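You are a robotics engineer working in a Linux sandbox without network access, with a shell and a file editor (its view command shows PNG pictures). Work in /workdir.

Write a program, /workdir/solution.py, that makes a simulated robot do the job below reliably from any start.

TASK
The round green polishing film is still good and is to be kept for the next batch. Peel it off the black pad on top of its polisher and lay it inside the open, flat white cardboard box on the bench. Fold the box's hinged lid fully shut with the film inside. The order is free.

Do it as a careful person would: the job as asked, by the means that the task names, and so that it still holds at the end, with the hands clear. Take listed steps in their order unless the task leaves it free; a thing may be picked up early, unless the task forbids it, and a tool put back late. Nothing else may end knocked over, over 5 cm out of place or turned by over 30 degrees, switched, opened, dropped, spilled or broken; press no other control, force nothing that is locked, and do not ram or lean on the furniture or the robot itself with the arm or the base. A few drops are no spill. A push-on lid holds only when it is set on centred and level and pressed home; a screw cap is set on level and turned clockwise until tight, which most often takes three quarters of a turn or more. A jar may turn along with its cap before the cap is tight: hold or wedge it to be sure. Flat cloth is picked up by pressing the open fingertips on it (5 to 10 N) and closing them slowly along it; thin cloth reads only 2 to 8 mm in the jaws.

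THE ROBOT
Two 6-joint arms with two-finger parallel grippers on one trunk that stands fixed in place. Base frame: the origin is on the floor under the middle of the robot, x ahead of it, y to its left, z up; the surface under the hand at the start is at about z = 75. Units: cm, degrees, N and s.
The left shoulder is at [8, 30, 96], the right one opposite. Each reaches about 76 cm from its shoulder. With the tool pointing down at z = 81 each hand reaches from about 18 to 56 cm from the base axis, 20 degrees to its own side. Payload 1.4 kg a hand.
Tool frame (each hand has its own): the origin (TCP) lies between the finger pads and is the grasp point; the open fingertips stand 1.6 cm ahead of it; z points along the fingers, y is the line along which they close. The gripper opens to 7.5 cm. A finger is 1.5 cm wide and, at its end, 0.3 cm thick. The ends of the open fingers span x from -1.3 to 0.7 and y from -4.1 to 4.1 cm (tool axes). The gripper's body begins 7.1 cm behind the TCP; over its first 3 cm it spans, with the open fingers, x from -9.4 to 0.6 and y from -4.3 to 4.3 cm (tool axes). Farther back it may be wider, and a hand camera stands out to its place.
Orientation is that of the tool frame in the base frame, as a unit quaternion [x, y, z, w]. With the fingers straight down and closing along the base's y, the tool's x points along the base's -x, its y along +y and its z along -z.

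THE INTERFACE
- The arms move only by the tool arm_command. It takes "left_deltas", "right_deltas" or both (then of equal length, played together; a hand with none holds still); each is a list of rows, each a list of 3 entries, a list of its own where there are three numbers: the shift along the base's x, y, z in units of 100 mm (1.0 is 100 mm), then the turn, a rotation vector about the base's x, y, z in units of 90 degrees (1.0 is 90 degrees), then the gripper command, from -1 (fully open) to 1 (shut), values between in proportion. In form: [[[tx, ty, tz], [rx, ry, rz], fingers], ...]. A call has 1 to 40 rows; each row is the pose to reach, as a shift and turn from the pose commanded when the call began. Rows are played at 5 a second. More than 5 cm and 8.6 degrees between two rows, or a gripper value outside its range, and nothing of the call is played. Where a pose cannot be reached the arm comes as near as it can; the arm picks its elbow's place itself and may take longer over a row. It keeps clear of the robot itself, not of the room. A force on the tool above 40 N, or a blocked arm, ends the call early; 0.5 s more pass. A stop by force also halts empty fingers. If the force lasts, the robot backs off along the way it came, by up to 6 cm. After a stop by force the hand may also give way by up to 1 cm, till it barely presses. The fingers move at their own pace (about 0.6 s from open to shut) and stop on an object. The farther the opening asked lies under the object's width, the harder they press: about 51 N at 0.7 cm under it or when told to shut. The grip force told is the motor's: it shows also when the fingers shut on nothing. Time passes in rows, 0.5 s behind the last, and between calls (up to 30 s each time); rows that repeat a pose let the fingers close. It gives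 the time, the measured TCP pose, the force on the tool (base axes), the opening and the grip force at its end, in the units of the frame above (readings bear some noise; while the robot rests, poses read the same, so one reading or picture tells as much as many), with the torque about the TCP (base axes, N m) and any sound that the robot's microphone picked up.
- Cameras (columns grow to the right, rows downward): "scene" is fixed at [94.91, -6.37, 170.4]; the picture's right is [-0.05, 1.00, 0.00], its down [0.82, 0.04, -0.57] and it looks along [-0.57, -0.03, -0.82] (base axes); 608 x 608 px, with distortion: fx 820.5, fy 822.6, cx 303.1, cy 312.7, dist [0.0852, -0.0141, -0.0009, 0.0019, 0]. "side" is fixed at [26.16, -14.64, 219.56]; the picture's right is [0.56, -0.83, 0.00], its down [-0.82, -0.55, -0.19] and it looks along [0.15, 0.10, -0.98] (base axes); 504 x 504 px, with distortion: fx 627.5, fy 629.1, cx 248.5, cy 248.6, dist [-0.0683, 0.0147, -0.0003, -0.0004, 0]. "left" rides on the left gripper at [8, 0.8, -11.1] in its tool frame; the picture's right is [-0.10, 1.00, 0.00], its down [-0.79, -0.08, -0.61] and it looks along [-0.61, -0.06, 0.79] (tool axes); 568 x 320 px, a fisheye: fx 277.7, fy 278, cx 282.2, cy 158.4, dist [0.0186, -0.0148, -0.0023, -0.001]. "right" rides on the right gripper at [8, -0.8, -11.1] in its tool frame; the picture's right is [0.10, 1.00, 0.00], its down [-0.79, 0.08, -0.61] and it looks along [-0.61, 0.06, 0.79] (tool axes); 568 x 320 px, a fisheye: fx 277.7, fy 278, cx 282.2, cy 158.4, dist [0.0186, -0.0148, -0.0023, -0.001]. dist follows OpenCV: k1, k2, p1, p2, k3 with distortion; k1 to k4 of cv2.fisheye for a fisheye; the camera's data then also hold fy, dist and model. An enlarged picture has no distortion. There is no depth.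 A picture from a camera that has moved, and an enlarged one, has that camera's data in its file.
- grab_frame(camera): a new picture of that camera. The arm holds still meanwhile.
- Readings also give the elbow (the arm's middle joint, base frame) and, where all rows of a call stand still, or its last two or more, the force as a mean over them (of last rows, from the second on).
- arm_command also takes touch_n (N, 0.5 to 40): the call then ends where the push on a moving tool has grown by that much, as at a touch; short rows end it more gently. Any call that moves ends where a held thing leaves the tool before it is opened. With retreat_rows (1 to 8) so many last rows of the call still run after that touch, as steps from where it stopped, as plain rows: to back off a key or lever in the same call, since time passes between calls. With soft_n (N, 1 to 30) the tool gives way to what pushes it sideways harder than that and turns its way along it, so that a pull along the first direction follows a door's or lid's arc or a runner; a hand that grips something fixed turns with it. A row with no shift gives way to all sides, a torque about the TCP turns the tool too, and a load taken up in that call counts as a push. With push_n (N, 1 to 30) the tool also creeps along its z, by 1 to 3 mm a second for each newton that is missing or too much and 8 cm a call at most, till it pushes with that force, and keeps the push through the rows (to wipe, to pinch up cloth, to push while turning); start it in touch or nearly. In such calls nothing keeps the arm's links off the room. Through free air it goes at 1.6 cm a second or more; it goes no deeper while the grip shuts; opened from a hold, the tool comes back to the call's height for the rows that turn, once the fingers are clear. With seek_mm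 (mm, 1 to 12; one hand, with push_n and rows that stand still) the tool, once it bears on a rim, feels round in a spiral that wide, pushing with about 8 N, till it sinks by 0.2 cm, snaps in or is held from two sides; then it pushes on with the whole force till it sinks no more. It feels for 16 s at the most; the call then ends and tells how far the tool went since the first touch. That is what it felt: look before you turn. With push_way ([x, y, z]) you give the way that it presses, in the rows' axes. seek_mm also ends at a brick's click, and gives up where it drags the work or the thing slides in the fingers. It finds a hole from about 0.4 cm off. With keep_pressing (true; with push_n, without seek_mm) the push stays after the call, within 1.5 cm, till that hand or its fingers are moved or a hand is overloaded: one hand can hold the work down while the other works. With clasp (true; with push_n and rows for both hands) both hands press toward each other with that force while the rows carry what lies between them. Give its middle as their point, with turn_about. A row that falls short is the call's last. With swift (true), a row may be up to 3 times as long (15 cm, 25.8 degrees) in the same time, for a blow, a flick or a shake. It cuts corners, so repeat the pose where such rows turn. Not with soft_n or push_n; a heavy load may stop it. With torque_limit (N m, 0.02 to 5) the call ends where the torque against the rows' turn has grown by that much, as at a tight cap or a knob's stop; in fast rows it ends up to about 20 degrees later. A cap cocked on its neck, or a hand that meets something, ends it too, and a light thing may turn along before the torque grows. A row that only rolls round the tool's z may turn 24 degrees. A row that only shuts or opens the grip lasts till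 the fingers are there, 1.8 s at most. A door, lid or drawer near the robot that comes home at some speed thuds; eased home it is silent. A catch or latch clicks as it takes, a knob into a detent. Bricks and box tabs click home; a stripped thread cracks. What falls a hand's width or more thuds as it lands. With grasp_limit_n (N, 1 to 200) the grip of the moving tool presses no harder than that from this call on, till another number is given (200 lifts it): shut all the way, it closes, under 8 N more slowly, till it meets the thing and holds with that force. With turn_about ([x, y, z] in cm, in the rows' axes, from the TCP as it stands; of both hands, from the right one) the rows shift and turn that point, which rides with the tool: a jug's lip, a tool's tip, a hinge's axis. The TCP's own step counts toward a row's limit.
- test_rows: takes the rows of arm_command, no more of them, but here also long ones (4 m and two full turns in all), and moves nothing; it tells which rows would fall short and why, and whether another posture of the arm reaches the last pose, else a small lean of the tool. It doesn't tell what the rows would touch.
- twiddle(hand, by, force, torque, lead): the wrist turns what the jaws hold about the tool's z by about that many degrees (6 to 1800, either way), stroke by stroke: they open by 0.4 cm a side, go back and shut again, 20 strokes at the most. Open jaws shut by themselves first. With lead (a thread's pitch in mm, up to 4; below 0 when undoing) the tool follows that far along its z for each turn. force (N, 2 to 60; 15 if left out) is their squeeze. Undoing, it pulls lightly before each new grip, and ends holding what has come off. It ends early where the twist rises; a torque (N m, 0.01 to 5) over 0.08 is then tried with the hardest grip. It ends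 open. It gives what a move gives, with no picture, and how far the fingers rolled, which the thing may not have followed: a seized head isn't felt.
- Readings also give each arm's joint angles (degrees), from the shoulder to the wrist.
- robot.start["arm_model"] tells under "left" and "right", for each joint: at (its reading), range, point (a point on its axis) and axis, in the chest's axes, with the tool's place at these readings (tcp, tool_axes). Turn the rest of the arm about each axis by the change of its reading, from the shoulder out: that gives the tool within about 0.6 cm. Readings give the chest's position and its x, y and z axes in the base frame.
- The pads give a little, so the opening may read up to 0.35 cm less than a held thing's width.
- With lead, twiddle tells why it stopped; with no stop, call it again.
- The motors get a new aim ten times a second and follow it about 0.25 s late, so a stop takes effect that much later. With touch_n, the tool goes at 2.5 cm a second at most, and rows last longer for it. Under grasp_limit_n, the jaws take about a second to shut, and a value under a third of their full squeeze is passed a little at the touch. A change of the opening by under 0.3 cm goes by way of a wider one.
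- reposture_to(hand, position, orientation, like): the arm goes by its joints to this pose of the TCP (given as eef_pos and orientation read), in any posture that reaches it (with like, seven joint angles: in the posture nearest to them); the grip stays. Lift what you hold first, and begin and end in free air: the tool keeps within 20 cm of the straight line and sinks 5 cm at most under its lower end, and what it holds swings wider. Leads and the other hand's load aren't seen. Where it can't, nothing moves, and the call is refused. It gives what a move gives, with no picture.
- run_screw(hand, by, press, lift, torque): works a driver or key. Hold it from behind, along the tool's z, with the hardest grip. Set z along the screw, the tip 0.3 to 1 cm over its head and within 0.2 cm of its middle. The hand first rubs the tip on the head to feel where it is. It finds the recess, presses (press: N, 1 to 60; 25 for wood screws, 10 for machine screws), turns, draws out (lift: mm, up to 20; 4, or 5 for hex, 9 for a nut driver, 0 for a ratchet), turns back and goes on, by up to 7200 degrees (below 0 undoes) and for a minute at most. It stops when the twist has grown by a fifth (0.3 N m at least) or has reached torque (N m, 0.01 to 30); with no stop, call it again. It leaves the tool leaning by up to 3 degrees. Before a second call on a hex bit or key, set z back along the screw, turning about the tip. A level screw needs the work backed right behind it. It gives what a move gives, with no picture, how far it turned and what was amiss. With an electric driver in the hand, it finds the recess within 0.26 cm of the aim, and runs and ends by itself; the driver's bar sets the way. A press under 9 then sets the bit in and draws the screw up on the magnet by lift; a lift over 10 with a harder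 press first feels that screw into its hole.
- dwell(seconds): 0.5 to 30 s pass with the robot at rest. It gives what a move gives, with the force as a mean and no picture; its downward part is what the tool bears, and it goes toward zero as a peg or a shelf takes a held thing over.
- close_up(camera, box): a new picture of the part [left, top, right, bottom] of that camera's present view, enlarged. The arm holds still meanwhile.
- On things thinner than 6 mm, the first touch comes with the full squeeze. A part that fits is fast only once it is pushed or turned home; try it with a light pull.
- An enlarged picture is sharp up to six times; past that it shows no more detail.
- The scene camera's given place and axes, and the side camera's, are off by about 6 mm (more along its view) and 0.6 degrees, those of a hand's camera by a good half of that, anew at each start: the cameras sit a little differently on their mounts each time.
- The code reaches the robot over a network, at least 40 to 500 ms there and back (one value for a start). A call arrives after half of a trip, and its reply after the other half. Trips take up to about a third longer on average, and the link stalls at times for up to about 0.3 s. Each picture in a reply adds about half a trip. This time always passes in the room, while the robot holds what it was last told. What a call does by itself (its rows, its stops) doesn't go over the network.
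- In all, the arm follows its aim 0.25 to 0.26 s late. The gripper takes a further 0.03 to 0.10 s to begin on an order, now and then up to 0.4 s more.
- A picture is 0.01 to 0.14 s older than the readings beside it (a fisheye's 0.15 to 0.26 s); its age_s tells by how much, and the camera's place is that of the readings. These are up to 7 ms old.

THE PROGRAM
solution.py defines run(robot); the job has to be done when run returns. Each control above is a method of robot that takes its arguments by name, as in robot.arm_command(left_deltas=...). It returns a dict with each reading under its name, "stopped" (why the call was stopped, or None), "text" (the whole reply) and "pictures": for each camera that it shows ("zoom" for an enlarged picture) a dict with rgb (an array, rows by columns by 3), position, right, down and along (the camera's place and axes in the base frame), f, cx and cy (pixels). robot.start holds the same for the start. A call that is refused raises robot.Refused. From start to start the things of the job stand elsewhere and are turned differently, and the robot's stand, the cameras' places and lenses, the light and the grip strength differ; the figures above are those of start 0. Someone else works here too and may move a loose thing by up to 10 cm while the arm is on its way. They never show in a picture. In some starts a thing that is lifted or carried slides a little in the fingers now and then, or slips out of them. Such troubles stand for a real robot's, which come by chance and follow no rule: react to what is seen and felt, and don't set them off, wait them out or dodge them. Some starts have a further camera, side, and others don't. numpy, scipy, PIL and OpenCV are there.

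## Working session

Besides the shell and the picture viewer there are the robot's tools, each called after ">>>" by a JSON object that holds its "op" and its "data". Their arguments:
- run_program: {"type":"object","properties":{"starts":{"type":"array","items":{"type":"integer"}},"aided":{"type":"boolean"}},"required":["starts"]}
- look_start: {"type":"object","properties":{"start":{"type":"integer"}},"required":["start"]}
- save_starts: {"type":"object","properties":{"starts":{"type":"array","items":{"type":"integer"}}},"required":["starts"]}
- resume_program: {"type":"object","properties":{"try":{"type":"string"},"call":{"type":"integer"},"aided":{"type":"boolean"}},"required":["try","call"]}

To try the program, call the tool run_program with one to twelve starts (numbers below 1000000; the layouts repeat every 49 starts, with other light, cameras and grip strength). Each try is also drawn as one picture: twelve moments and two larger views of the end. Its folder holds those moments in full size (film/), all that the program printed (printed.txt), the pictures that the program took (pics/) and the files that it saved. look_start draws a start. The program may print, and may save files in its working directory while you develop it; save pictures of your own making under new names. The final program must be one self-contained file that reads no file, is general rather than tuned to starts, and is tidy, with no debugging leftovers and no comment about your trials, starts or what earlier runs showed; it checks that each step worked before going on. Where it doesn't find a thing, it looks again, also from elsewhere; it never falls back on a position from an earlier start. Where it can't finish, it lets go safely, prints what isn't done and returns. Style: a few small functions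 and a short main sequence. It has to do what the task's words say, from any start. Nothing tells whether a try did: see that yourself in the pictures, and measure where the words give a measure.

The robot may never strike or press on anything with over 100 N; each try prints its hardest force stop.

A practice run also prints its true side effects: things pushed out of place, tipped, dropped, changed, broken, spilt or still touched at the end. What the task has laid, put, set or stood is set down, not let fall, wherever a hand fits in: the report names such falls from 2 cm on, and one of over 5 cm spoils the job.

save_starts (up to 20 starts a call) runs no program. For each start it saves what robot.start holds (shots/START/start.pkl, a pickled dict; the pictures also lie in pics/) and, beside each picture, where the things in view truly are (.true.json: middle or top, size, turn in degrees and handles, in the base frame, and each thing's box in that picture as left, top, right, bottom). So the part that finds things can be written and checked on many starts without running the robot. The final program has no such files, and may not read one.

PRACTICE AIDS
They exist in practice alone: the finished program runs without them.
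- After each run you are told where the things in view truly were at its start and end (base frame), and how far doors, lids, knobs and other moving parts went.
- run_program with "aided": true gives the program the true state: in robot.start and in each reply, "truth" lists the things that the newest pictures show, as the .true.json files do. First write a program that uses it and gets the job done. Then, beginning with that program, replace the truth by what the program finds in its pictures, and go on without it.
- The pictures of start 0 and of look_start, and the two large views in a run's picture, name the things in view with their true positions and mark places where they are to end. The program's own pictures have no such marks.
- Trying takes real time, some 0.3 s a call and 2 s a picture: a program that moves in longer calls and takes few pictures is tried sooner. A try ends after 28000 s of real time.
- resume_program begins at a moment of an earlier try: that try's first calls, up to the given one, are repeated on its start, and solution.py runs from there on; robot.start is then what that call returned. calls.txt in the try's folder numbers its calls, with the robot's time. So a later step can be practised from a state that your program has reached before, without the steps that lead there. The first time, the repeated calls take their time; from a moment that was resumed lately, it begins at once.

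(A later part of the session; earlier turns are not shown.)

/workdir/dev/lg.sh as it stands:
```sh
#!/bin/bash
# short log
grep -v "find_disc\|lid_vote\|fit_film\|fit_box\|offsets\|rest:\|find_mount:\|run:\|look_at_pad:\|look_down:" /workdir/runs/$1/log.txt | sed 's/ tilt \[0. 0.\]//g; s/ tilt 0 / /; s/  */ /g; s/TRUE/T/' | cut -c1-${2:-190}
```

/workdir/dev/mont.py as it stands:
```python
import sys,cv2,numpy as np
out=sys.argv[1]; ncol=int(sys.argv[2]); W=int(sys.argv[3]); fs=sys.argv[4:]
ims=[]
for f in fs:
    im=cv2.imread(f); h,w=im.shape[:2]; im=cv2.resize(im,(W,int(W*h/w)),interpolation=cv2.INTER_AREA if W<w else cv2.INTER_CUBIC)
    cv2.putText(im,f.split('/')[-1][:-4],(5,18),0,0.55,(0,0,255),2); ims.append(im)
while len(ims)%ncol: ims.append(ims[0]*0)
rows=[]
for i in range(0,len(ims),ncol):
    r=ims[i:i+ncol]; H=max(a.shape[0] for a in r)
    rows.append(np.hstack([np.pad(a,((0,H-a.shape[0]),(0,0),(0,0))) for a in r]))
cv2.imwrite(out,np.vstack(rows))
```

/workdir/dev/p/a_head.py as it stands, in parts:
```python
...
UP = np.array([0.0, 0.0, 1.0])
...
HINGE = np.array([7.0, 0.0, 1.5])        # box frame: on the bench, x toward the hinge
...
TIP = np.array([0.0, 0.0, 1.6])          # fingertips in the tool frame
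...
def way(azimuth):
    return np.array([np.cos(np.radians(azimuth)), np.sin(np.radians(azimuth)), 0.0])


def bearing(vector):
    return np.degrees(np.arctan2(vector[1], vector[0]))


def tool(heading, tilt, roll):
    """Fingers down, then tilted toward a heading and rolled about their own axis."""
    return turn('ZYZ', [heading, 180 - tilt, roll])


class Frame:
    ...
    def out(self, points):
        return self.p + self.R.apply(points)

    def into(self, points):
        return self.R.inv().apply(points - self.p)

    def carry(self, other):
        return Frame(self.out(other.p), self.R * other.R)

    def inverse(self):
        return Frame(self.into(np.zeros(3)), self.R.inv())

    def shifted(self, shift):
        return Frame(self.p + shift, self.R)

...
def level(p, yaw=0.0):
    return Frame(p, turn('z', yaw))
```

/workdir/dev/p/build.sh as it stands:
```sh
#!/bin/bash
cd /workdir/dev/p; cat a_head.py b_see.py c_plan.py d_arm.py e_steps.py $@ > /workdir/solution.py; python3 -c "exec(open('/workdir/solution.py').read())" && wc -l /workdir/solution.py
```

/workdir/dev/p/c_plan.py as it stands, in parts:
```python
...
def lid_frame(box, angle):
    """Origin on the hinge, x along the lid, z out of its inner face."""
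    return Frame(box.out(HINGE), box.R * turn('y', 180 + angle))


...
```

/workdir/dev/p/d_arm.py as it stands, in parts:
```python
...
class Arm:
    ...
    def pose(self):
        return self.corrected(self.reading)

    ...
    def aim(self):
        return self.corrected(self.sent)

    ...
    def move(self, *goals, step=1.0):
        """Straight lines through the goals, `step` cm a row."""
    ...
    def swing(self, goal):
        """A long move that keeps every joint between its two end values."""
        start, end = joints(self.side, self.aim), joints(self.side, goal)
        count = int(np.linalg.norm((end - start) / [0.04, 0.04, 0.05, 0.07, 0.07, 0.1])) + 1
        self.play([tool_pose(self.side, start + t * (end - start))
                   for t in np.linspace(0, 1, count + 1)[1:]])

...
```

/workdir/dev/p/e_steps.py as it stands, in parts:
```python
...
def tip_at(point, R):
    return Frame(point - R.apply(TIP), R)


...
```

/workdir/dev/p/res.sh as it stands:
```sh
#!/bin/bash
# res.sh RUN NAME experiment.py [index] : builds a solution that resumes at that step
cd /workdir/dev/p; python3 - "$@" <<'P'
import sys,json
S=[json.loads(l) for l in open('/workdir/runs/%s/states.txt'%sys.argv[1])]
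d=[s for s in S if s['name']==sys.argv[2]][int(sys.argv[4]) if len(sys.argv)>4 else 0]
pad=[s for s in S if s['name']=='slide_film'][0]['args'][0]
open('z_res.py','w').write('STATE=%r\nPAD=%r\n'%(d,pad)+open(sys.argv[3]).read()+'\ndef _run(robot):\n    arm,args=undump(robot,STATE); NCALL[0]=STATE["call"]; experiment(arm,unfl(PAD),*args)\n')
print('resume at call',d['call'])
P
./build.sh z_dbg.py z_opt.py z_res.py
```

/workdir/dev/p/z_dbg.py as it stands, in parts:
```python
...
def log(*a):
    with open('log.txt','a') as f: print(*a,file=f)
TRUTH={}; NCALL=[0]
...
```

>>> {"op": "run_program", "data": {"starts": [19,24,46,17,23,22], "aided": true}}

```text
start 19: the program ran to its end; ended at 253 s after 126 calls; force stops 0; side effects: none; picture: runs/021_start19/film.png
truly, at the start (base frame, cm): polishing film middle [74.1, -27.4, 101.9]; lapping film box middle [58.7, -1.4, 75.7], turned 33.0 degrees; film box lid middle [52.6, 7.8, 82.3], turned to 125.0 degrees (shut 0.0, open 125.0); waste water tub middle [37.1, -35.0, 80.0], turned -135.0 degrees; mains switch middle [55.6, -20.6, 78.5], turned to 12.0 degrees (shut -12.0, open 12.0); start key middle [59.0, -20.1, 87.0], slid to -0.0 (shut 0.0, open 0.1); clear key middle [60.6, -18.5, 87.0], slid to -0.0 (shut 0.0, open 0.1); bottle cap middle [39.2, -54.1, 90.2], turned -115.0 degrees; front right clamp lever middle [59.4, -28.1, 104.3], turned to 0.0 degrees (shut 0.0, open 115.0); water bottle middle [39.2, -54.1, 82.8], turned -115.0 degrees; jog key middle [62.2, -17.0, 87.0], slid to -0.0 (shut 0.0, open 0.1); lint-free wipe middle [53.8, -47.1, 75.1]; down key middle [63.8, -15.4, 87.0], slid to -0.0 (shut 0.0, open 0.1); up key middle [65.4, -13.8, 87.0], slid to -0.0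 (shut 0.0, open 0.1); mode key middle [67.0, -12.3, 87.0], slid to -0.0 (shut 0.0, open 0.1); second fibre polisher middle [71.7, -25.3, 91.2], turned -136.0 degrees
truly, at the end (base frame, cm): polishing film middle [59.0, -1.4, 75.4]; lapping film box middle [58.7, -1.6, 75.7], turned 34.0 degrees; film box lid middle [58.7, -1.6, 76.5], turned to -0.0 degrees (shut 0.0, open 125.0); waste water tub middle [37.1, -35.0, 80.0], turned -135.0 degrees; bottle cap middle [39.2, -54.1, 90.2], turned -115.0 degrees; bottle cap middle [76.4, -3.3, 90.2], turned -115.0 degrees; front right clamp lever middle [59.4, -28.1, 104.3], turned to 0.0 degrees (shut 0.0, open 115.0); water bottle middle [39.2, -54.1, 82.8], turned -115.0 degrees; mode key middle [67.0, -12.3, 87.0], slid to -0.0 (shut 0.0, open 0.1); up key middle [65.4, -13.8, 87.0], slid to -0.0 (shut 0.0, open 0.1); front left clamp lever middle [74.3, -12.6, 104.3], turned to 0.0 degrees (shut 0.0, open 115.0); down key middle [63.8, -15.4, 87.0], slid to -0.0 (shut 0.0, open 0.1); jog key middle [62.2, -17.0, 87.0], slid to -0.0 (shut 0.0, open 0.1); clear key middle [60.6, -18.5, 87.0], slid to -0.0 (shut 0.0, open 0.1); start key middle [59.0, -20.1, 87.0], slid to -0.0 (shut 0.0, open 0.1); water bottle middle [76.4, -3.3, 82.8], turned -115.0 degrees
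truly, parts that move: film box lid turns from 0 (shut) to 125 (open) degrees: 125 at the start, -0 to 125 on the way, -0 at the end; mains switch turns from -12 (shut) to 12 (open) degrees: 12 at the start, 12 to 12 on the way, 12 at the end; start key slides from 0 (shut) to 1 (open) mm: -0 at the start, -0 to -0 on the way, -0 at the end; clear key slides from 0 (shut) to 1 (open) mm: -0 at the start, -0 to -0 on the way, -0 at the end; front right clamp lever turns from 0 (shut) to 115 (open) degrees: 0 at the start, 0 to 0 on the way, 0 at the end; jog key slides from 0 (shut) to 1 (open) mm: -0 at the start, -0 to -0 on the way, -0 at the end; down key slides from 0 (shut) to 1 (open) mm: -0 at the start, -0 to -0 on the way, -0 at the end; up key slides from 0 (shut) to 1 (open) mm: -0 at the start, -0 to -0 on the way, -0 at the end
Done: the film lies in the box and the lid is shut.

start 24: the program ran to its end; ended at 285 s after 121 calls; force stops 0; side effects: none; picture: runs/021_start24/film.png
truly, at the start (base frame, cm): polishing film middle [76.9, 17.6, 101.9]; lapping film box middle [53.5, -1.3, 75.7], turned -167.0 degrees; film box lid middle [55.9, -12.1, 82.3], turned to 125.0 degrees (shut 0.0, open 125.0); bottle cap middle [52.8, 19.8, 90.2], turned -25.0 degrees; masking tape roll middle [47.4, 29.5, 76.0], turned -15.0 degrees; water bottle middle [52.8, 19.8, 82.8], turned -25.0 degrees; rubber polishing pad middle [60.2, 38.5, 81.5], turned -48.0 degrees; rubber polishing pad middle [60.5, 38.1, 81.5], turned -48.0 degrees; rubber polishing pad middle [60.9, 37.7, 81.5], turned -48.0 degrees; rubber polishing pad middle [61.3, 37.3, 81.5], turned -48.0 degrees; rubber polishing pad middle [61.7, 36.9, 81.5],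 turned -48.0 degrees; mains switch middle [35.4, 33.1, 78.5], turned to 12.0 degrees (shut -12.0, open 12.0); clear plastic tub middle [63.6, 34.6, 78.7], turned -48.0 degrees; clear plastic bag middle [67.5, 30.6, 82.4]; first fibre polisher middle [39.9, 49.2, 91.2], turned -45.0 degrees; mode key middle [61.8, 10.4, 87.0], slid to -0.0 (shut 0.0, open 0.1)
truly, at the end (base frame, cm): polishing film middle [53.5, -1.3, 75.4]; lapping film box middle [53.5, -1.2, 75.7], turned -167.0 degrees; film box lid middle [53.5, -1.1, 76.5], turned to -0.0 degrees (shut 0.0, open 125.0); front right clamp lever middle [40.5, 36.9, 104.3], turned to 112.0 degrees (shut 0.0, open 115.0); start key middle [34.8, 36.4, 87.0], slid to -0.0 (shut 0.0, open 0.1); polishing film middle [41.9, 51.7, 101.9]; rubber polishing pad middle [41.9, 51.7, 101.6], turned -45.0 degrees; platen middle [41.9, 51.7, 100.8], turned to 0.0 degrees (shut 0.0, open 360.0); mains switch middle [35.4, 33.1, 78.5], turned to 12.0 degrees (shut -12.0, open 12.0); short-tailed cable coil middle [17.7, 28.0, 76.1], turned -45.0 degrees; first fibre polisher middle [39.9, 49.2, 91.2], turned -45.0 degrees; cable tail middle [15.6, 43.9, 77.2]; clear key middle [68.0, 4.0, 87.0], slid to -0.0 (shut 0.0, open 0.1); jog key middle [66.5, 5.6, 87.0], slid to -0.0 (shut 0.0, open 0.1); start key middle [69.6, 2.4, 87.0], slid to -0.0 (shut 0.0, open 0.1); down key middle [64.9, 7.2, 87.0], slid to -0.0 (shut 0.0, open 0.1)
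truly, parts that move: film box lid turns from 0 (shut) to 125 (open) degrees: 125 at the start, -0 to 125 on the way, -0 at the end; mains switch turns from -12 (shut) to 12 (open) degrees: 12 at the start, 12 to 12 on the way, 12 at the end; mode key slides from 0 (shut) to 1 (open) mm: -0 at the start, -0 to -0 on the way, -0 at the end; front left clamp lever turns from 0 (shut) to 115 (open) degrees: 0 at the start, 0 to 115 on the way, -0 at the end; mains switch turns from -12 (shut) to 12 (open) degrees: 12 at the start, 12 to 12 on the way, 12 at the end; platen turns from 0 (shut) to 360 (open) degrees: 0 at the start, 0 to 0 on the way, 0 at the end; mains switch turns from -12 (shut) to 12 (open) degrees: 12 at the start, 12 to 12 on the way, 12 at the end; up key slides from 0 (shut) to 1 (open) mm: -0 at the start, -0 to -0 on the way, -0 at the end
Done: the film lies in the box and the lid is shut.

start 46: the program ran to its end; ended at 279 s after 129 calls; force stops 0; side effects: none; picture: runs/021_start46/film.png
truly, at the start (base frame, cm): polishing film middle [76.9, 31.7, 101.9]; lapping film box middle [59.3, 8.9, 75.7], turned 125.0 degrees; film box lid middle [50.1, 2.6, 82.3], turned to 125.0 degrees (shut 0.0, open 125.0); bottle cap middle [52.8, 33.9, 90.2], turned -25.0 degrees; water bottle middle [52.8, 33.9, 82.8], turned -25.0 degrees; masking tape roll middle [47.4, 43.6, 76.0], turned -15.0 degrees; mains switch middle [35.4, 47.2, 78.5], turned to 12.0 degrees (shut -12.0, open 12.0); start key middle [34.8, 50.6, 87.0], slid to -0.0 (shut 0.0, open 0.1); mode key middle [61.8, 24.6, 87.0], slid to -0.0 (shut 0.0, open 0.1); clear key middle [33.2, 52.2, 87.0], slid to -0.0 (shut 0.0, open 0.1); up key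 middle [63.3, 23.0, 87.0], slid to -0.0 (shut 0.0, open 0.1); jog key middle [31.6, 53.8, 87.0], slid to -0.0 (shut 0.0, open 0.1); front right clamp lever middle [40.5, 51.0, 104.3], turned to 112.0 degrees (shut 0.0, open 115.0); down key middle [64.9, 21.4, 87.0], slid to -0.0 (shut 0.0, open 0.1); down key middle [30.1, 55.3, 87.0], slid to -0.0 (shut 0.0, open 0.1); front left clamp lever middle [62.1, 31.8, 104.3], turned to 0.0 degrees (shut 0.0, open 115.0)
truly, at the end (base frame, cm): polishing film middle [59.9, 8.8, 75.4]; lapping film box middle [59.4, 8.9, 75.7], turned 125.0 degrees; film box lid middle [59.5, 9.0, 76.5], turned to -0.0 degrees (shut 0.0, open 125.0); front left clamp lever middle [62.1, 31.8, 104.3], turned to -0.0 degrees (shut 0.0, open 115.0); bottle cap middle [52.8, 33.9, 90.2], turned -25.0 degrees; mode key middle [61.8, 24.6, 87.0], slid to -0.0 (shut 0.0, open 0.1); up key middle [63.3, 23.0, 87.0], slid to -0.0 (shut 0.0, open 0.1); down key middle [64.9, 21.4, 87.0], slid to -0.0 (shut 0.0, open 0.1); jog key middle [66.5, 19.8, 87.0], slid to -0.0 (shut 0.0, open 0.1); clear key middle [68.0, 18.2, 87.0], slid to -0.0 (shut 0.0, open 0.1); water bottle middle [52.8, 33.9, 82.8], turned -25.0 degrees; start key middle [69.6, 16.6, 87.0], slid to -0.0 (shut 0.0, open 0.1); front right clamp lever middle [77.6, 17.0, 104.3], turned to 0.0 degrees (shut 0.0, open 115.0); rubber polishing pad middle [76.9, 31.7, 101.6], turned -45.0 degrees; platen middle [76.9, 31.7, 100.8], turned to -0.0 degrees (shut 0.0, open 360.0); front right clamp lever middle [40.5, 51.0, 104.3], turned to 112.0 degrees (shut 0.0, open 115.0)
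truly, parts that move: film box lid turns from 0 (shut) to 125 (open) degrees: 125 at the start, -0 to 125 on the way, -0 at the end; mains switch turns from -12 (shut) to 12 (open) degrees: 12 at the start, 12 to 12 on the way, 12 at the end; start key slides from 0 (shut) to 1 (open) mm: -0 at the start, -0 to -0 on the way, -0 at the end; mode key slides from 0 (shut) to 1 (open) mm: -0 at the start, -0 to -0 on the way, -0 at the end; clear key slides from 0 (shut) to 1 (open) mm: -0 at the start, -0 to -0 on the way, -0 at the end; up key slides from 0 (shut) to 1 (open) mm: -0 at the start, -0 to -0 on the way, -0 at the end; jog key slides from 0 (shut) to 1 (open) mm: -0 at the start, -0 to -0 on the way, -0 at the end; front right clamp lever turns from 0 (shut) to 115 (open) degrees: 112 at the start, 0 to 112 on the way, 0 at the end
Done: the film lies in the box and the lid is shut.

start 17: the program ran to its end; ended at 178 s after 90 calls; force stops 0; side effects: none; picture: runs/021_start17/film.png
truly, at the start (base frame, cm): polishing film middle [66.8, -6.9, 101.9]; lapping film box middle [38.4, -14.6, 75.7], turned 178.0 degrees; film box lid middle [38.0, -25.1, 82.6], turned to 120.1 degrees (shut 0.0, open 125.0); waste water tub middle [46.0, -38.5, 80.0], turned -90.0 degrees; short-tailed cable coil middle [32.4, 42.3, 76.1], turned -90.0 degrees; mains switch middle [48.9, -15.2, 78.5], turned to 12.0 degrees (shut -12.0, open 12.0); mains switch middle [48.4, 33.4, 78.5], turned to 12.0 degrees (shut -12.0, open 12.0); start key middle [50.9, -12.5, 87.0], slid to -0.0 (shut 0.0, open 0.1); start key middle [50.4, 36.2, 87.0], slid to -0.0 (shut 0.0, open 0.1); clear key middle [50.4, 38.4, 87.0], slid to -0.0 (shut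 0.0, open 0.1); jog key middle [50.4, 40.6, 87.0], slid to -0.0 (shut 0.0, open 0.1); clear key middle [50.9, -10.3, 87.0], slid to -0.0 (shut 0.0, open 0.1); down key middle [50.4, 42.9, 87.0], slid to -0.0 (shut 0.0, open 0.1); jog key middle [51.0, -8.0, 87.0], slid to -0.0 (shut 0.0, open 0.1); up key middle [50.4, 45.1, 87.0], slid to -0.0 (shut 0.0, open 0.1); front right clamp lever middle [56.9, -17.9, 104.3], turned to 0.0 degrees (shut 0.0, open 115.0)
truly, at the end (base frame, cm): polishing film middle [38.8, -14.1, 75.4]; lapping film box middle [38.4, -14.4, 75.7], turned 178.0 degrees; film box lid middle [38.4, -14.3, 76.5], turned to -0.0 degrees (shut 0.0, open 125.0); front right clamp lever middle [56.9, -17.9, 104.3], turned to 0.0 degrees (shut 0.0, open 115.0); start key middle [50.9, -12.5, 87.0], slid to -0.0 (shut 0.0, open 0.1); clear key middle [50.9, -10.3, 87.0], slid to -0.0 (shut 0.0, open 0.1); jog key middle [51.0, -8.0, 87.0], slid to -0.0 (shut 0.0, open 0.1); down key middle [51.0, -5.8, 87.0], slid to -0.0 (shut 0.0, open 0.1); up key middle [51.0, -3.5, 87.0], slid to -0.0 (shut 0.0, open 0.1); mains switch middle [48.9, -15.2, 78.5], turned to 12.0 degrees (shut -12.0, open 12.0); mode key middle [51.1, -1.3, 87.0], slid to -0.0 (shut 0.0, open 0.1); platen crank middle [66.1, -7.2, 100.0], turned to 0.0 degrees (shut 0.0, open 360.0); rubber polishing pad middle [66.8, -6.9, 101.6], turned -90.0 degrees; platen middle [66.8, -6.9, 100.8], turned to -0.0 degrees (shut 0.0, open 360.0); front left clamp lever middle [56.4, 3.6, 104.3], turned to 0.0 degrees (shut 0.0, open 115.0); waste water tub middle [46.0, -38.5, 80.0], turned -90.0 degrees
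truly, parts that move: film box lid turns from 0 (shut) to 125 (open) degrees: 120.1 at the start, -0 to 120.4 on the way, -0 at the end; mains switch turns from -12 (shut) to 12 (open) degrees: 12 at the start, 12 to 12 on the way, 12 at the end; mains switch turns from -12 (shut) to 12 (open) degrees: 12 at the start, 12 to 12 on the way, 12 at the end; start key slides from 0 (shut) to 1 (open) mm: -0 at the start, -0 to -0 on the way, -0 at the end; clear key slides from 0 (shut) to 1 (open) mm: -0 at the start, -0 to -0 on the way, -0 at the end; jog key slides from 0 (shut) to 1 (open) mm: -0 at the start, -0 to -0 on the way, -0 at the end; down key slides from 0 (shut) to 1 (open) mm: -0 at the start, -0 to -0 on the way, -0 at the end; up key slides from 0 (shut) to 1 (open) mm: -0 at the start, -0 to -0 on the way, -0 at the end
Done: the film lies in the box and the lid is shut.

start 23: the program ran to its end; ended at 190 s after 97 calls; force stops 0; side effects: film box bench was pushed out of place; picture: runs/021_start23/film.png
truly, at the start (base frame, cm): polishing film middle [66.8, 3.1, 101.9]; lapping film box middle [38.9, -3.7, 75.7], turned -165.0 degrees; film box lid middle [41.8, -14.4, 82.3], turned to 125.0 degrees (shut 0.0, open 125.0); waste water tub middle [46.0, -28.5, 80.0], turned -90.0 degrees; bottle cap middle [51.3, 21.7, 90.2], turned -70.0 degrees; water bottle middle [51.3, 21.7, 82.8], turned -70.0 degrees; mains switch middle [48.4, 43.4, 78.5], turned to 12.0 degrees (shut -12.0, open 12.0); masking tape roll middle [54.4, 32.3, 76.0], turned -60.0 degrees; start key middle [50.4, 46.2, 87.0], slid to -0.0 (shut 0.0, open 0.1); clear key middle [50.4, 48.4, 87.0], slid to -0.0 (shut 0.0, open 0.1);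 jog key middle [50.4, 50.6, 87.0], slid to -0.0 (shut 0.0, open 0.1); bottle cap middle [61.0, -40.5, 90.2], turned -70.0 degrees; mode key middle [51.1, 8.7, 87.0], slid to -0.0 (shut 0.0, open 0.1); water bottle middle [61.0, -40.5, 82.8], turned -70.0 degrees; front right clamp lever middle [54.7, 42.4, 104.3], turned to 112.0 degrees (shut 0.0, open 115.0); down key middle [50.4, 52.9, 87.0], slid to -0.0 (shut 0.0, open 0.1)
truly, at the end (base frame, cm): polishing film middle [39.7, 2.3, 75.4]; lapping film box middle [39.7, 2.7, 75.7], turned -179.0 degrees; film box lid middle [39.7, 2.8, 76.5], turned to -0.0 degrees (shut 0.0, open 125.0); front right clamp lever middle [56.9, -7.9, 104.3], turned to 0.0 degrees (shut 0.0, open 115.0); start key middle [50.9, -2.5, 87.0], slid to -0.0 (shut 0.0, open 0.1); clear key middle [50.9, -0.3, 87.0], slid to -0.0 (shut 0.0, open 0.1); jog key middle [51.0, 2.0, 87.0], slid to -0.0 (shut 0.0, open 0.1); down key middle [51.0, 4.2, 87.0], slid to -0.0 (shut 0.0, open 0.1); up key middle [51.0, 6.5, 87.0], slid to -0.0 (shut 0.0, open 0.1); mains switch middle [48.9, -5.2, 78.5], turned to 12.0 degrees (shut -12.0, open 12.0); mode key middle [51.1, 8.7, 87.0], slid to -0.0 (shut 0.0, open 0.1); rubber polishing pad middle [66.7, 3.1, 101.6], turned -90.0 degrees; platen middle [66.8, 3.1, 100.8], turned to -0.0 degrees (shut 0.0, open 360.0); front left clamp lever middle [56.4, 13.6, 104.3], turned to 0.0 degrees (shut 0.0, open 115.0); second fibre polisher middle [63.6, 2.8, 91.2], turned -91.0 degrees; back right clamp lever middle [75.1, -8.1, 104.3], turned to 0.0 degrees (shut 0.0, open 115.0)
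truly, parts that move: film box lid turns from 0 (shut) to 125 (open) degrees: 125 at the start, -0 to 125 on the way, -0 at the end; mains switch turns from -12 (shut) to 12 (open) degrees: 12 at the start, 12 to 12 on the way, 12 at the end; start key slides from 0 (shut) to 1 (open) mm: -0 at the start, -0 to -0 on the way, -0 at the end; clear key slides from 0 (shut) to 1 (open) mm: -0 at the start, -0 to -0 on the way, -0 at the end; jog key slides from 0 (shut) to 1 (open) mm: -0 at the start, -0 to -0 on the way, -0 at the end; mode key slides from 0 (shut) to 1 (open) mm: -0 at the start, -0 to -0 on the way, -0 at the end; front right clamp lever turns from 0 (shut) to 115 (open) degrees: 112 at the start, 0 to 112 on the way, 0 at the end; down key slides from 0 (shut) to 1 (open) mm: -0 at the start, -0 to -0 on the way, -0 at the end
Done: the film lies in the box and the lid is shut.

start 22: the program ran to its end; ended at 173 s after 91 calls; force stops 0; side effects: none; picture: runs/021_start22/film.png
truly, at the start (base frame, cm): polishing film middle [60.0, -48.6, 101.9]; lapping film box middle [42.6, -24.3, 75.7], turned 51.0 degrees; film box lid middle [33.9, -17.4, 82.3], turned to 125.0 degrees (shut 0.0, open 125.0); jog key middle [48.0, -38.2, 87.0], slid to -0.0 (shut 0.0, open 0.1); clear key middle [46.4, -39.7, 87.0], slid to -0.0 (shut 0.0, open 0.1); down key middle [49.7, -36.6, 87.0], slid to -0.0 (shut 0.0, open 0.1); start key middle [44.8, -41.3, 87.0], slid to -0.0 (shut 0.0, open 0.1); up key middle [51.3, -35.1, 87.0], slid to -0.0 (shut 0.0, open 0.1); mode key middle [52.9, -33.5, 87.0], slid to -0.0 (shut 0.0, open 0.1); mains switch middle [41.5, -41.8, 78.5], turned to 12.0 degrees (shut -12.0, open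 12.0); bottle cap middle [62.2, -24.5, 90.2], turned -115.0 degrees; water bottle middle [62.2, -24.5, 82.8], turned -115.0 degrees; second fibre polisher middle [57.6, -46.5, 91.2], turned -136.0 degrees; front right clamp lever middle [45.3, -49.3, 104.3], turned to 0.0 degrees (shut 0.0, open 115.0); front left clamp lever middle [60.1, -33.8, 104.3], turned to 0.0 degrees (shut 0.0, open 115.0); platen crank middle [59.3, -48.3, 100.0], turned to 0.0 degrees (shut 0.0, open 360.0)
truly, at the end (base frame, cm): polishing film middle [42.8, -24.6, 75.4]; lapping film box middle [42.6, -24.4, 75.7], turned 51.0 degrees; film box lid middle [42.7, -24.4, 76.5], turned to -0.0 degrees (shut 0.0, open 125.0); front left clamp lever middle [60.1, -33.8, 104.3], turned to 0.0 degrees (shut 0.0, open 115.0); front right clamp lever middle [45.3, -49.3, 104.3], turned to 0.0 degrees (shut 0.0, open 115.0); down key middle [49.7, -36.6, 87.0], slid to -0.0 (shut 0.0, open 0.1); jog key middle [48.0, -38.2, 87.0], slid to -0.0 (shut 0.0, open 0.1); up key middle [51.3, -35.1, 87.0], slid to -0.0 (shut 0.0, open 0.1); clear key middle [46.4, -39.7, 87.0], slid to -0.0 (shut 0.0, open 0.1); mode key middle [52.9, -33.5, 87.0], slid to -0.0 (shut 0.0, open 0.1); start key middle [44.8, -41.3, 87.0], slid to -0.0 (shut 0.0, open 0.1); rubber polishing pad middle [60.0, -48.6, 101.6], turned -135.0 degrees; platen middle [60.0, -48.6, 100.8], turned to -0.0 degrees (shut 0.0, open 360.0); bottle cap middle [62.2, -24.5, 90.2], turned -115.0 degrees; second fibre polisher middle [57.6, -46.5, 91.2], turned -136.0 degrees; mains switch middle [41.5, -41.8, 78.5], turned to 12.0 degrees (shut -12.0, open 12.0)
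truly, parts that move: film box lid turns from 0 (shut) to 125 (open) degrees: 125 at the start, -0 to 125 on the way, -0 at the end; jog key slides from 0 (shut) to 1 (open) mm: -0 at the start, -0 to -0 on the way, -0 at the end; clear key slides from 0 (shut) to 1 (open) mm: -0 at the start, -0 to -0 on the way, -0 at the end; down key slides from 0 (shut) to 1 (open) mm: -0 at the start, -0 to -0 on the way, -0 at the end; start key slides from 0 (shut) to 1 (open) mm: -0 at the start, -0 to -0 on the way, -0 at the end; up key slides from 0 (shut) to 1 (open) mm: -0 at the start, -0 to -0 on the way, -0 at the end; mode key slides from 0 (shut) to 1 (open) mm: -0 at the start, -0 to -0 on the way, -0 at the end; mains switch turns from -12 (shut) to 12 (open) degrees: 12 at the start, 12 to 12 on the way, 12 at the end
Done: the film lies in the box and the lid is shut.
```

```bash
cd /workdir; python3 dev/sum.py 021; dev/lg.sh 021_start23 200 | tail -17; grep offsets runs/021_start23/log.txt | tail -2; ls runs/021_start23/film
```

```text
021_start17 r Done: the film lies in the box and the lid is shut. | sights 4 boxclear 0.53 8 off ['[-0.32  0.35  0.  ]'] lid [('[-0.4 -1.2]', '0.76')] cl (1.6, 'peel_film') plans ['4.6/3.4/t66', '9.8/1.7/t72', '9.3/3.2/t30', '5.1/3.9/t20'] box [((38.4, -14.6), '178.0'), ((38.4, -14.4), '178.0')] film [38.8, -14.1, 75.4] top 75.8  lid -0.0 inbox [-0.31  0.39 -0.3 ] 
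021_start19 rl Done: the film lies in the box and the lid is shut. | sights 5 boxclear 0.18 12 off ['[-0.07 -0.37  0.  ]'] lid [('[-1.8  3.1]', '0.56')] cl (1.3, 'fold_lid') plans ['3.1/3.4/t77', '7.9/2.2/t72', '6.6/2.4/t40', '3.9/3.5/t35'] box [((58.7, -1.4), '33.0'), ((58.7, -1.6), '34.0')] film [59.0, -1.4, 75.4] top 75.6  lid -0.0 inbox [-0.01 -0.36 -0.3 ] 
021_start22 r Done: the film lies in the box and the lid is shut. | sights 4 boxclear 0.55 8 off ['[-0.27  0.08  0.  ]'] lid [('[ 0.  -0.2]', '0.72')] cl (1.7, 'peel_film') plans ['8.5/3.4/t66', '9.7/2.1/t72', '5.4/3.3/t10', '5.3/4.0/t20'] box [((42.6, -24.3), '51.0'), ((42.6, -24.4), '51.0')] film [42.8, -24.6, 75.4] top 75.5  lid -0.0 inbox [-0.28  0.03 -0.3 ] 
021_start23 lr Done: the film lies in the box and the lid is shut. | sights 4 boxclear 0.58 8 off ['[0.34 0.12 0.  ]'] lid [('[ 0.5 -2. ]', '0.70')] cl (2.1, 'peel_film') plans ['4.2/3.4/t66', '9.8/2.6/t66', '4.6/3.2/t30', '5.6/4.6/t20'] box [((38.9, -3.7), '-165.0'), ((39.7, 2.7), '-179.0')] film [39.7, 2.3, 75.4] top 75.4  lid -0.0 inbox [ 0.4  -0.01 -0.3 ] 
021_start24 lr Done: the film lies in the box and the lid is shut. | sights 6 boxclear 0.56 8 off ['[0.09 0.36 0.  ]'] lid [('[-0.4  0.1]', '0.72')] cl (1.1, 'peel_film') plans ['2.8/2.6/t72', '6.0/1.9/t66', '4.0/3.1/t30', '5.7/3.4/t35'] box [((53.5, -1.3), '-167.0'), ((53.5, -1.2), '-167.0')] film [41.9, 51.7, 101.9] top 101.9  lid -0.0 
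021_start46 l Done: the film lies in the box and the lid is shut. | sights 5 boxclear 0.35 13 off ['[-0.33  0.34  0.  ]'] lid [('[-1.3  0.1]', '0.56')] cl (1.2, 'peel_film') plans ['2.3/2.3/t77', '4.1/1.7/t66', '8.0/1.7/t40', '7.7/1.2/t40', '3.3/2.3/t35'] box [((59.3, 8.9), '125.0'), ((59.4, 8.9), '125.0')] film [59.9, 8.8, 75.4] top 75.7  lid -0.0 inbox [-0.35  0.37 -0.3 ] 
#77 shut_lid:791 l t 130.9 cmd [37.03 -3.44 93.79] lag [-0.18 0.07 -0.8 ] dR [ 0.4 0.4 -0.2] w 0.0 F [ 0.3 0.7 -2.8] cl 7.9 el 91
#81 look_out:494 r t 151.1 cmd [ 35.49 -9.35 113. ] lag [-0.19 -0.08 0.19] dR [ 0.6 0.1 -0.3] w 0.0 F [2.8 0.8 3.4] cl 17.6 el 98
#83 look_out:494 r t 153.7 cmd [ 40.77 -20.68 113. ] lag [-0.02 0.08 -0.02] dR [0. 0.2 0.1] w 0.0 F [-0.8 0.3 0.1] cl 16.7 el 105
 #84 fit_fingers -> <[ 0.06 -0.1 -0.32] yaw 0.1 tilt [ 0.1 -0.3]> clear 0.73 [0.73 0.74 0.75 0.68] 
 #87 on_bench -> <[38.64 -3.74 75.01] yaw -73.2> T film [39.1, -4.0, 75.4] top 75.4 box [38.9, -3.7, 75.7] yaw -165.0 hinge -74 lid 125.0 inbox [ 0.34 0.11 -0.3 ]
 choose pen 5.58 reach 5.6 clear 4.6 heading 77 tilt 20 q [ 5. 76. 80. 169. -19. -71.]
#88 fold_lid:771 r t 163.9 cmd [ 40.75 -25.47 95.16] lag [-0.12 0.03 0.09] dR [-0.4 -0.2 0.3] w 0.0 F [-4.9 0.1 -3.1] cl 6.7 el 80
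#89 fold_lid:772 r t 166.1 cmd [ 40.17 -23.56 88.16] lag [ 0.16 -0.07 0.54] dR [-0. -0.6 0.1] w 0.0 F [ 1.4 -0.2 2.3] cl 4.7 el 82
#91 fold_lid:773 r t 179.2 cmd [33.24 -0.65 78.51] lag [0.24 0.19 0.59] dR [ 0.7 -0.2 0.1] w 0.0 F [-0.4 -0.3 1.3] cl 4.6 el 91
 !! None ['heard: thud']
#92 fold_lid:774+ r t 180.8 cmd [33.24 -0.65 77.6 ] lag [0.27 0.25 0.76] dR [ 0.7 -0.1 0.2] w 0.0 F [-1.6 -1.4 3.2] cl 3.7 el 94
#93 fold_lid:774+ r t 182.0 cmd [33.24 -0.65 76.86] lag [0.26 0.28 1.46] dR [ 0.7 -0.1 0. ] w 0.0 F [-0.7 -0.8 6.7] cl 2.9 el 95
#94 fold_lid:775 r t 186.2 cmd [33.24 -0.65 85.51] lag [-0.19 -0.25 -0.73] dR [-0.6 0.9 0. ] w 0.0 F [-0.1 -0.6 -3.8] cl 3.4 el 88
 #94 fold_lid -> None T film [39.7, 2.3, 75.4] top 75.4 box [39.7, 2.7, 75.7] yaw -179.0 hinge -89 lid -0.0 inbox [ 0.4 -0.01 -0.3 ]
 #97 fit_shut_lid -> <[39.6 2.36 76.3 ] yaw -88.1 tilt [ 0.5 -2. ]> clear 0.70 [0.71 0.69 0.66 0.76] 
 #97 lid_is_shut -> True T film [39.7, 2.3, 75.4] top 75.4 box [39.7, 2.7, 75.7] yaw -179.0 hinge -89 lid -0.0 inbox [ 0.4 -0.01 -0.3 ]
END T film [39.7, 2.3, 75.4] top 75.4 box [39.7, 2.7, 75.7] yaw -179.0 hinge -89 lid -0.0 inbox [ 0.4 -0.01 -0.3 ]
   offsets [ 0.9 -0.8  0.2  2.7  2.3 -1.1]
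   offsets [ 0.  -0.  -0.  -0.2 -0.1  0.1]
00_0s.png
01_16s.png
02_32s.png
03_44s.png
04_55s.png
05_78s.png
06_89s.png
07_112s.png
08_126s.png
09_144s.png
10_175s.png
11_190s.png
```

```bash
cd /workdir/runs/021_start23; python3 ../../dev/mont.py ../../dev/m.png 3 600 film/09_144s.png film/10_175s.png film/11_190s.png; cd ..; grep "fit_box\|fit_shut" 021_start19/log.txt 021_start46/log.txt | cut -c1-150
```

```text
021_start19/log.txt:   #16 fit_box -> <[59.08 -1.84 74.95] yaw 33.6 tilt [-0.7  0.9]> clear 0.60 [0.46 0.46 0.71 0.77] 
021_start19/log.txt:   #20 fit_box -> <[59.02 -1.87 74.85] yaw 33.8 tilt [-0.5  0.8]> clear 0.50 [0.23 0.29 0.72 0.75] 
021_start19/log.txt:   #24 fit_box -> <[58.99 -1.53 75.02] yaw 34.0 tilt [-0.8  0.8]> clear 0.65 [0.58 0.51 0.72 0.79] 
021_start19/log.txt:   #70 fit_box -> <[58.15 -0.9  74.95] yaw 33.8 tilt [-0.1 -0.1]> clear 0.44 [0.23 0.41 0.72 0.38] 
021_start19/log.txt:   #74 fit_box -> <[ 48.51 -10.88  74.45] yaw 36.0 tilt [ 2.2 -3.4]> clear 0.18 [0.6  0.02 0.03 0.08] 
021_start19/log.txt:   #78 fit_box -> <[58.2  -0.97 74.95] yaw 33.8 tilt [-0.2 -0.1]> clear 0.50 [0.37 0.51 0.72 0.42] 
021_start19/log.txt:   #83 fit_box -> <[58.2  -0.7  75.36] yaw 123.8 tilt [-0.6 -0.4]> clear 0.64 [0.3  0.76 0.83 0.67] 
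021_start19/log.txt:   #87 fit_box -> <[58.26 -0.62 75.14] yaw 123.5 tilt [-0.4  0.1]> clear 0.61 [0.23 0.76 0.82 0.64] 
021_start19/log.txt:   #91 fit_box -> <[58.33 -0.56 74.87] yaw 123.4 tilt [-0.6 -0.7]> clear 0.55 [0.22 0.57 0.79 0.63] 
021_start19/log.txt:   #96 fit_box -> <[58.25 -0.54 74.95] yaw 123.2 tilt [-0.2 -0.3]> clear 0.52 [0.28 0.42 0.76 0.6 ] 
021_start19/log.txt:   #103 fit_box -> <[58.14 -0.74 75.09] yaw 123.0 tilt [-0.1 -0.1]> clear 0.67 [0.4  0.77 0.83 0.67] 
021_start19/log.txt:   #114 fit_box -> <[59.05 -4.   77.4 ] yaw 120.7 tilt [-2.9  3. ]> clear 0.49 [0.31 0.35 0.46 0.86] 
021_start19/log.txt:   #126 fit_shut_lid -> <[59.44 -5.58 76.63] yaw 121.4 tilt [-1.8  3.1]> clear 0.56 [0.8  0.48 0.28 0.69] 
021_start46/log.txt:   #16 fit_box -> <[60.5   8.88 75.21] yaw 33.6 tilt [-2.3 -0.5]> clear 0.66 [0.8  0.69 0.49 0.66] 
021_start46/log.txt:   #63 fit_box -> <[58.1   6.38 75.09] yaw 32.2 tilt [-0.5  0.9]> clear 0.49 [0.29 0.67 0.58 0.42] 
021_start46/log.txt:   #70 fit_box -> <[58.02  6.97 75.69] yaw -148.3 tilt [0.6 1.4]> clear 0.57 [0.43 0.6  0.5  0.75] 
021_start46/log.txt:   #76 fit_box -> <[58.31  6.79 75.02] yaw -147.6 tilt [0.5 0.5]> clear 0.56 [0.46 0.63 0.4  0.76] 
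021_start46/log.txt:   #82 fit_box -> <[58.36  6.8  75.  ] yaw -147.4 tilt [0.7 0.1]> clear 0.46 [0.52 0.61 0.2  0.5 ] 
021_start46/log.txt:   #86 fit_box -> <[58.38  6.8  74.97] yaw -147.6 tilt [ 0.5 -0.2]> clear 0.35 [0.33 0.54 0.25 0.29] 
021_start46/log.txt:   #91 fit_box -> <[59.03  6.85 74.89] yaw 33.1 tilt [-1.2 -0.3]> clear 0.52 [0.35 0.68 0.6  0.44] 
021_start46/log.txt:   #96 fit_box -> <[58.4   6.85 75.04] yaw -147.6 tilt [0.2 0.3]> clear 0.58 [0.42 0.61 0.52 0.76] 
021_start46/log.txt:   #100 fit_box -> <[58.41  6.81 75.03] yaw -147.6 tilt [0.3 0.3]> clear 0.56 [0.46 0.63 0.4  0.77] 
021_start46/log.txt:   #104 fit_box -> <[58.43  6.79 74.95] yaw -147.6 tilt [ 0.3 -0. ]> clear 0.45 [0.49 0.6  0.2  0.52] 
021_start46/log.txt:   #108 fit_box -> <[58.4   6.81 74.95] yaw -147.7 tilt [ 0.2 -0.2]> clear 0.37 [0.33 0.55 0.26 0.32] 
021_start46/log.txt:   #115 fit_box -> <[58.31  6.54 75.04] yaw -147.9 tilt [0.2 0.2]> clear 0.60 [0.39 0.63 0.59 0.78] 
021_start46/log.txt:   #119 fit_box -> <[59.15  6.82 74.9 ] yaw -147.0 tilt [-1.3  0.1]> clear 0.67 [0.49 0.64 0.82 0.74] 
021_start46/log.txt:   #129 fit_shut_lid -> <[61.83  8.28 76.09] yaw -146.9 tilt [-1.3  0.1]> clear 0.56 [0.72 0.62 0.24 0.68] 
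```

View /workdir/dev/m.png

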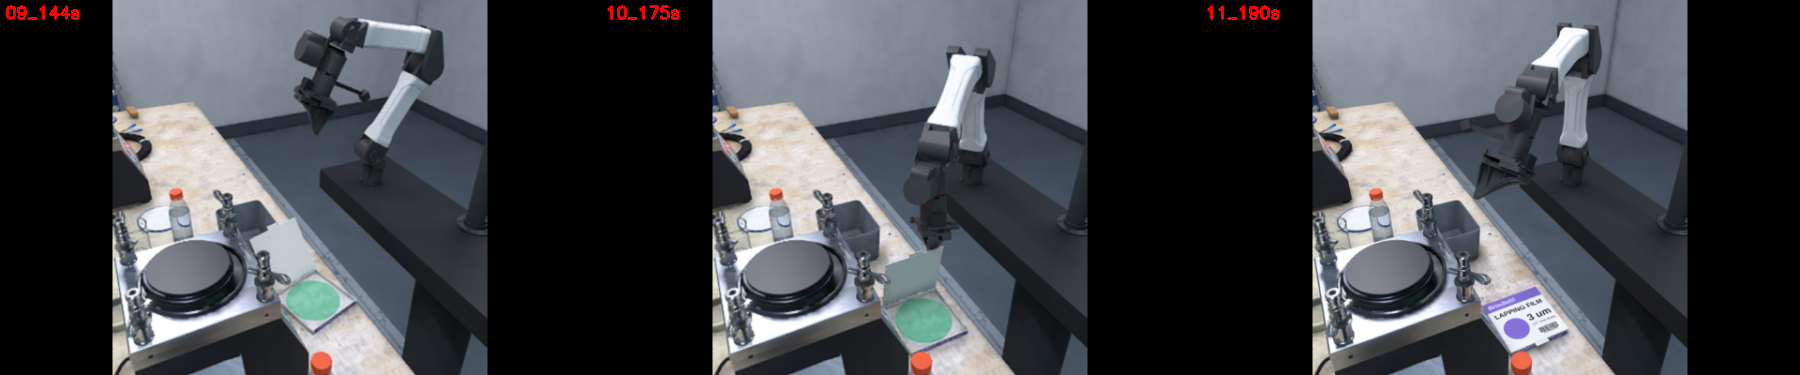

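```bash
cd /workdir/dev/p; cat > x_fold.py <<'P'
SHOTS=[]
def state(arm):
    arm.robot.grab_frame(camera='scene'); b,l=TRUTH['lapping film box'],TRUTH['film box lid']
    return level([*b['centre'][:2],75],bearing(np.array(l['pivot'])-b['centre'])),l['now']
def experiment(arm,pad,_,box):
    t0,_=state(arm); rel=box.carry(t0.inverse())
    for name,aside,step,path in VARIANTS:
        t,a=state(arm); box=rel.carry(t); R=tool(box.yaw+150,20,-90*arm.side) if 0 else tool(77,20,-90)
        pt=lambda x,z: tip_at(box.out(HINGE+[x,aside,z]),R); P=[pt(*p) for p in path]
        start=P[0].shifted(3.5*way(box.yaw)); arm.swing(start.shifted(8*UP+2*way(box.yaw))); arm.move(start); o=[]
        for p in P:
            arm.move(p,step=step); n,a=state(arm); tip=box.into(arm.pose.out(TIP))-HINGE; o.append('(%.1f,%.1f) %.0f° d%.1f,%.0f'%(tip[0],tip[2],a,np.linalg.norm(n.p-t.p),n.yaw-t.yaw))
        log('EXP',name,' | '.join(o))
        box=rel.carry(n); arm.move(arm.aim.shifted(2*way(box.yaw)+8*UP))
        Q=[tip_at(lid_frame(box,g).out([12.5,0,.8]),R) for g in range(30,126,15)]+[tip_at(lid_frame(box,126).out([12.5,0,.3]),R)]
        front=tip_at(box.out(HINGE+[-15,0,4]),R); arm.move(front.shifted(13*UP),front); arm.move(*Q,step=.55); arm.move(arm.aim.shifted(-3*way(box.yaw)+7*UP))
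        m,a=state(arm); log('EXP   reopened',a,'box moved',np.linalg.norm(m.p-n.p).round(1))
def arc(rs,gs): return [(-r*np.cos(np.radians(g))+.5*np.sin(np.radians(g)),r*np.sin(np.radians(g))+.5*np.cos(np.radians(g))) for r,g in zip(rs,gs)]
G=(126,118,110,100,90,80,70,60)
VARIANTS=[('level -4',-4,.55,[(x,10.6) for x in (8.5,7,5,3,1,-1)]+[(-3,10),(-5,9)]),
 ('arc 0',0,.55,arc([12]*8,G)),
 ('arc -4',-4,.55,arc([12]*8,G)),
 ('arc -4 fast',-4,2,arc([12]*3,(126,90,60)))]
P
./res.sh 021_start23 fold_lid x_fold.py
```

```text
resume at call 87
954 /workdir/solution.py
```

>>> {"op": "resume_program", "data": {"try": "021_start23", "call": 87, "aided": true}}

```text
start 23: the program ran to its end; ended at 181 s after 24 calls; force stops 0; side effects: none; picture: runs/022_start23/film.png
truly, at the start (base frame, cm): polishing film middle [66.8, 3.1, 101.9]; lapping film box middle [38.9, -3.7, 75.7], turned -165.0 degrees; film box lid middle [41.8, -14.4, 82.3], turned to 125.0 degrees (shut 0.0, open 125.0); waste water tub middle [46.0, -28.5, 80.0], turned -90.0 degrees; bottle cap middle [51.3, 21.7, 90.2], turned -70.0 degrees; water bottle middle [51.3, 21.7, 82.8], turned -70.0 degrees; mains switch middle [48.4, 43.4, 78.5], turned to 12.0 degrees (shut -12.0, open 12.0); masking tape roll middle [54.4, 32.3, 76.0], turned -60.0 degrees; start key middle [50.4, 46.2, 87.0], slid to -0.0 (shut 0.0, open 0.1); clear key middle [50.4, 48.4, 87.0], slid to -0.0 (shut 0.0, open 0.1); jog key middle [50.4, 50.6, 87.0], slid to -0.0 (shut 0.0, open 0.1); bottle cap middle [61.0, -40.5, 90.2], turned -70.0 degrees; mode key middle [51.1, 8.7, 87.0], slid to -0.0 (shut 0.0, open 0.1); water bottle middle [61.0, -40.5, 82.8], turned -70.0 degrees; front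 right clamp lever middle [54.7, 42.4, 104.3], turned to 112.0 degrees (shut 0.0, open 115.0); down key middle [50.4, 52.9, 87.0], slid to -0.0 (shut 0.0, open 0.1)
truly, at the end (base frame, cm): polishing film middle [39.2, -3.9, 75.4]; lapping film box middle [38.9, -3.7, 75.7], turned -165.0 degrees; film box lid middle [41.8, -14.4, 82.3], turned to 125.0 degrees (shut 0.0, open 125.0); mains switch middle [48.9, -5.2, 78.5], turned to 12.0 degrees (shut -12.0, open 12.0); jog key middle [51.0, 2.0, 87.0], slid to -0.0 (shut 0.0, open 0.1); clear key middle [50.9, -0.3, 87.0], slid to -0.0 (shut 0.0, open 0.1); down key middle [51.0, 4.2, 87.0], slid to -0.0 (shut 0.0, open 0.1); start key middle [50.9, -2.5, 87.0], slid to -0.0 (shut 0.0, open 0.1); up key middle [51.0, 6.5, 87.0], slid to -0.0 (shut 0.0, open 0.1); mode key middle [51.1, 8.7, 87.0], slid to -0.0 (shut 0.0, open 0.1); water bottle middle [51.3, 21.7, 82.8], turned -70.0 degrees; bottle cap middle [51.3, 21.7, 90.2], turned -70.0 degrees; second fibre polisher middle [63.6, 2.8, 91.2], turned -91.0 degrees; front right clamp lever middle [56.9, -7.9, 104.3], turned to 0.0 degrees (shut 0.0, open 115.0); front right clamp lever middle [54.7, 42.4, 104.3], turned to 112.0 degrees (shut 0.0, open 115.0); front left clamp lever middle [56.4, 13.6, 104.3], turned to 0.0 degrees (shut 0.0, open 115.0)
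truly, parts that move: film box lid turns from 0 (shut) to 125 (open) degrees: 125 at the start, 125 to 125 on the way, 125 at the end; mains switch turns from -12 (shut) to 12 (open) degrees: 12 at the start, 12 to 12 on the way, 12 at the end; start key slides from 0 (shut) to 1 (open) mm: -0 at the start, -0 to -0 on the way, -0 at the end; clear key slides from 0 (shut) to 1 (open) mm: -0 at the start, -0 to -0 on the way, -0 at the end; jog key slides from 0 (shut) to 1 (open) mm: -0 at the start, -0 to -0 on the way, -0 at the end; mode key slides from 0 (shut) to 1 (open) mm: -0 at the start, -0 to -0 on the way, -0 at the end; front right clamp lever turns from 0 (shut) to 115 (open) degrees: 112 at the start, 0 to 112 on the way, 0 at the end; down key slides from 0 (shut) to 1 (open) mm: -0 at the start, -0 to -0 on the way, -0 at the end
Refused: row 1 steps farther than a row can; nothing moved
```

```bash
cd /workdir; tail -32 runs/022_start23/log.txt | cut -c1-220 | grep -v "^  File\|^    "
```

```text
#108 experiment:942 r t 172.0 cmd [ 42.27 -17.19 104.44] lag [-0.66  1.72 -6.84] dR [-0.2  0.5 -0. ] w 0.0 F [ 0.8 -0.8 -1.8] cl 9.0 el 80
#109 experiment:944 r t 179.5 cmd [36.2   3.38 82.01] lag [0.15 0.07 1.3 ] dR [ 1.1 -1.  -0.2] w 0.0 F [0.9 1.3 1.6] cl 9.0 el 78
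   !! None ['right hand out of reach, approached as far as the arm can: row 5 (row 5: joint 6 at its end (1 is at the shoulder); short by 0.7 cm and 0.0 degrees)']
#110 experiment:944 r t 181.2 cmd [ 42.6  -17.78  88.3 ] lag [-5.96 19.61 -5.13] dR [ 0.5 -0.6 -0.3] w 0.0 F [ 2.9  1.1 -1.4] cl 9.0 el 96
Traceback (most recent call last):
Refused: row 1 steps farther than a row can; nothing moved

END TRUE film [39.2, -3.9, 75.4] top 75.7 box [38.9, -3.7, 75.7] yaw -165.0 tilt 0 hinge -74 lid 125.0 inbox [ 0.27  0.23 -0.3 ]
```

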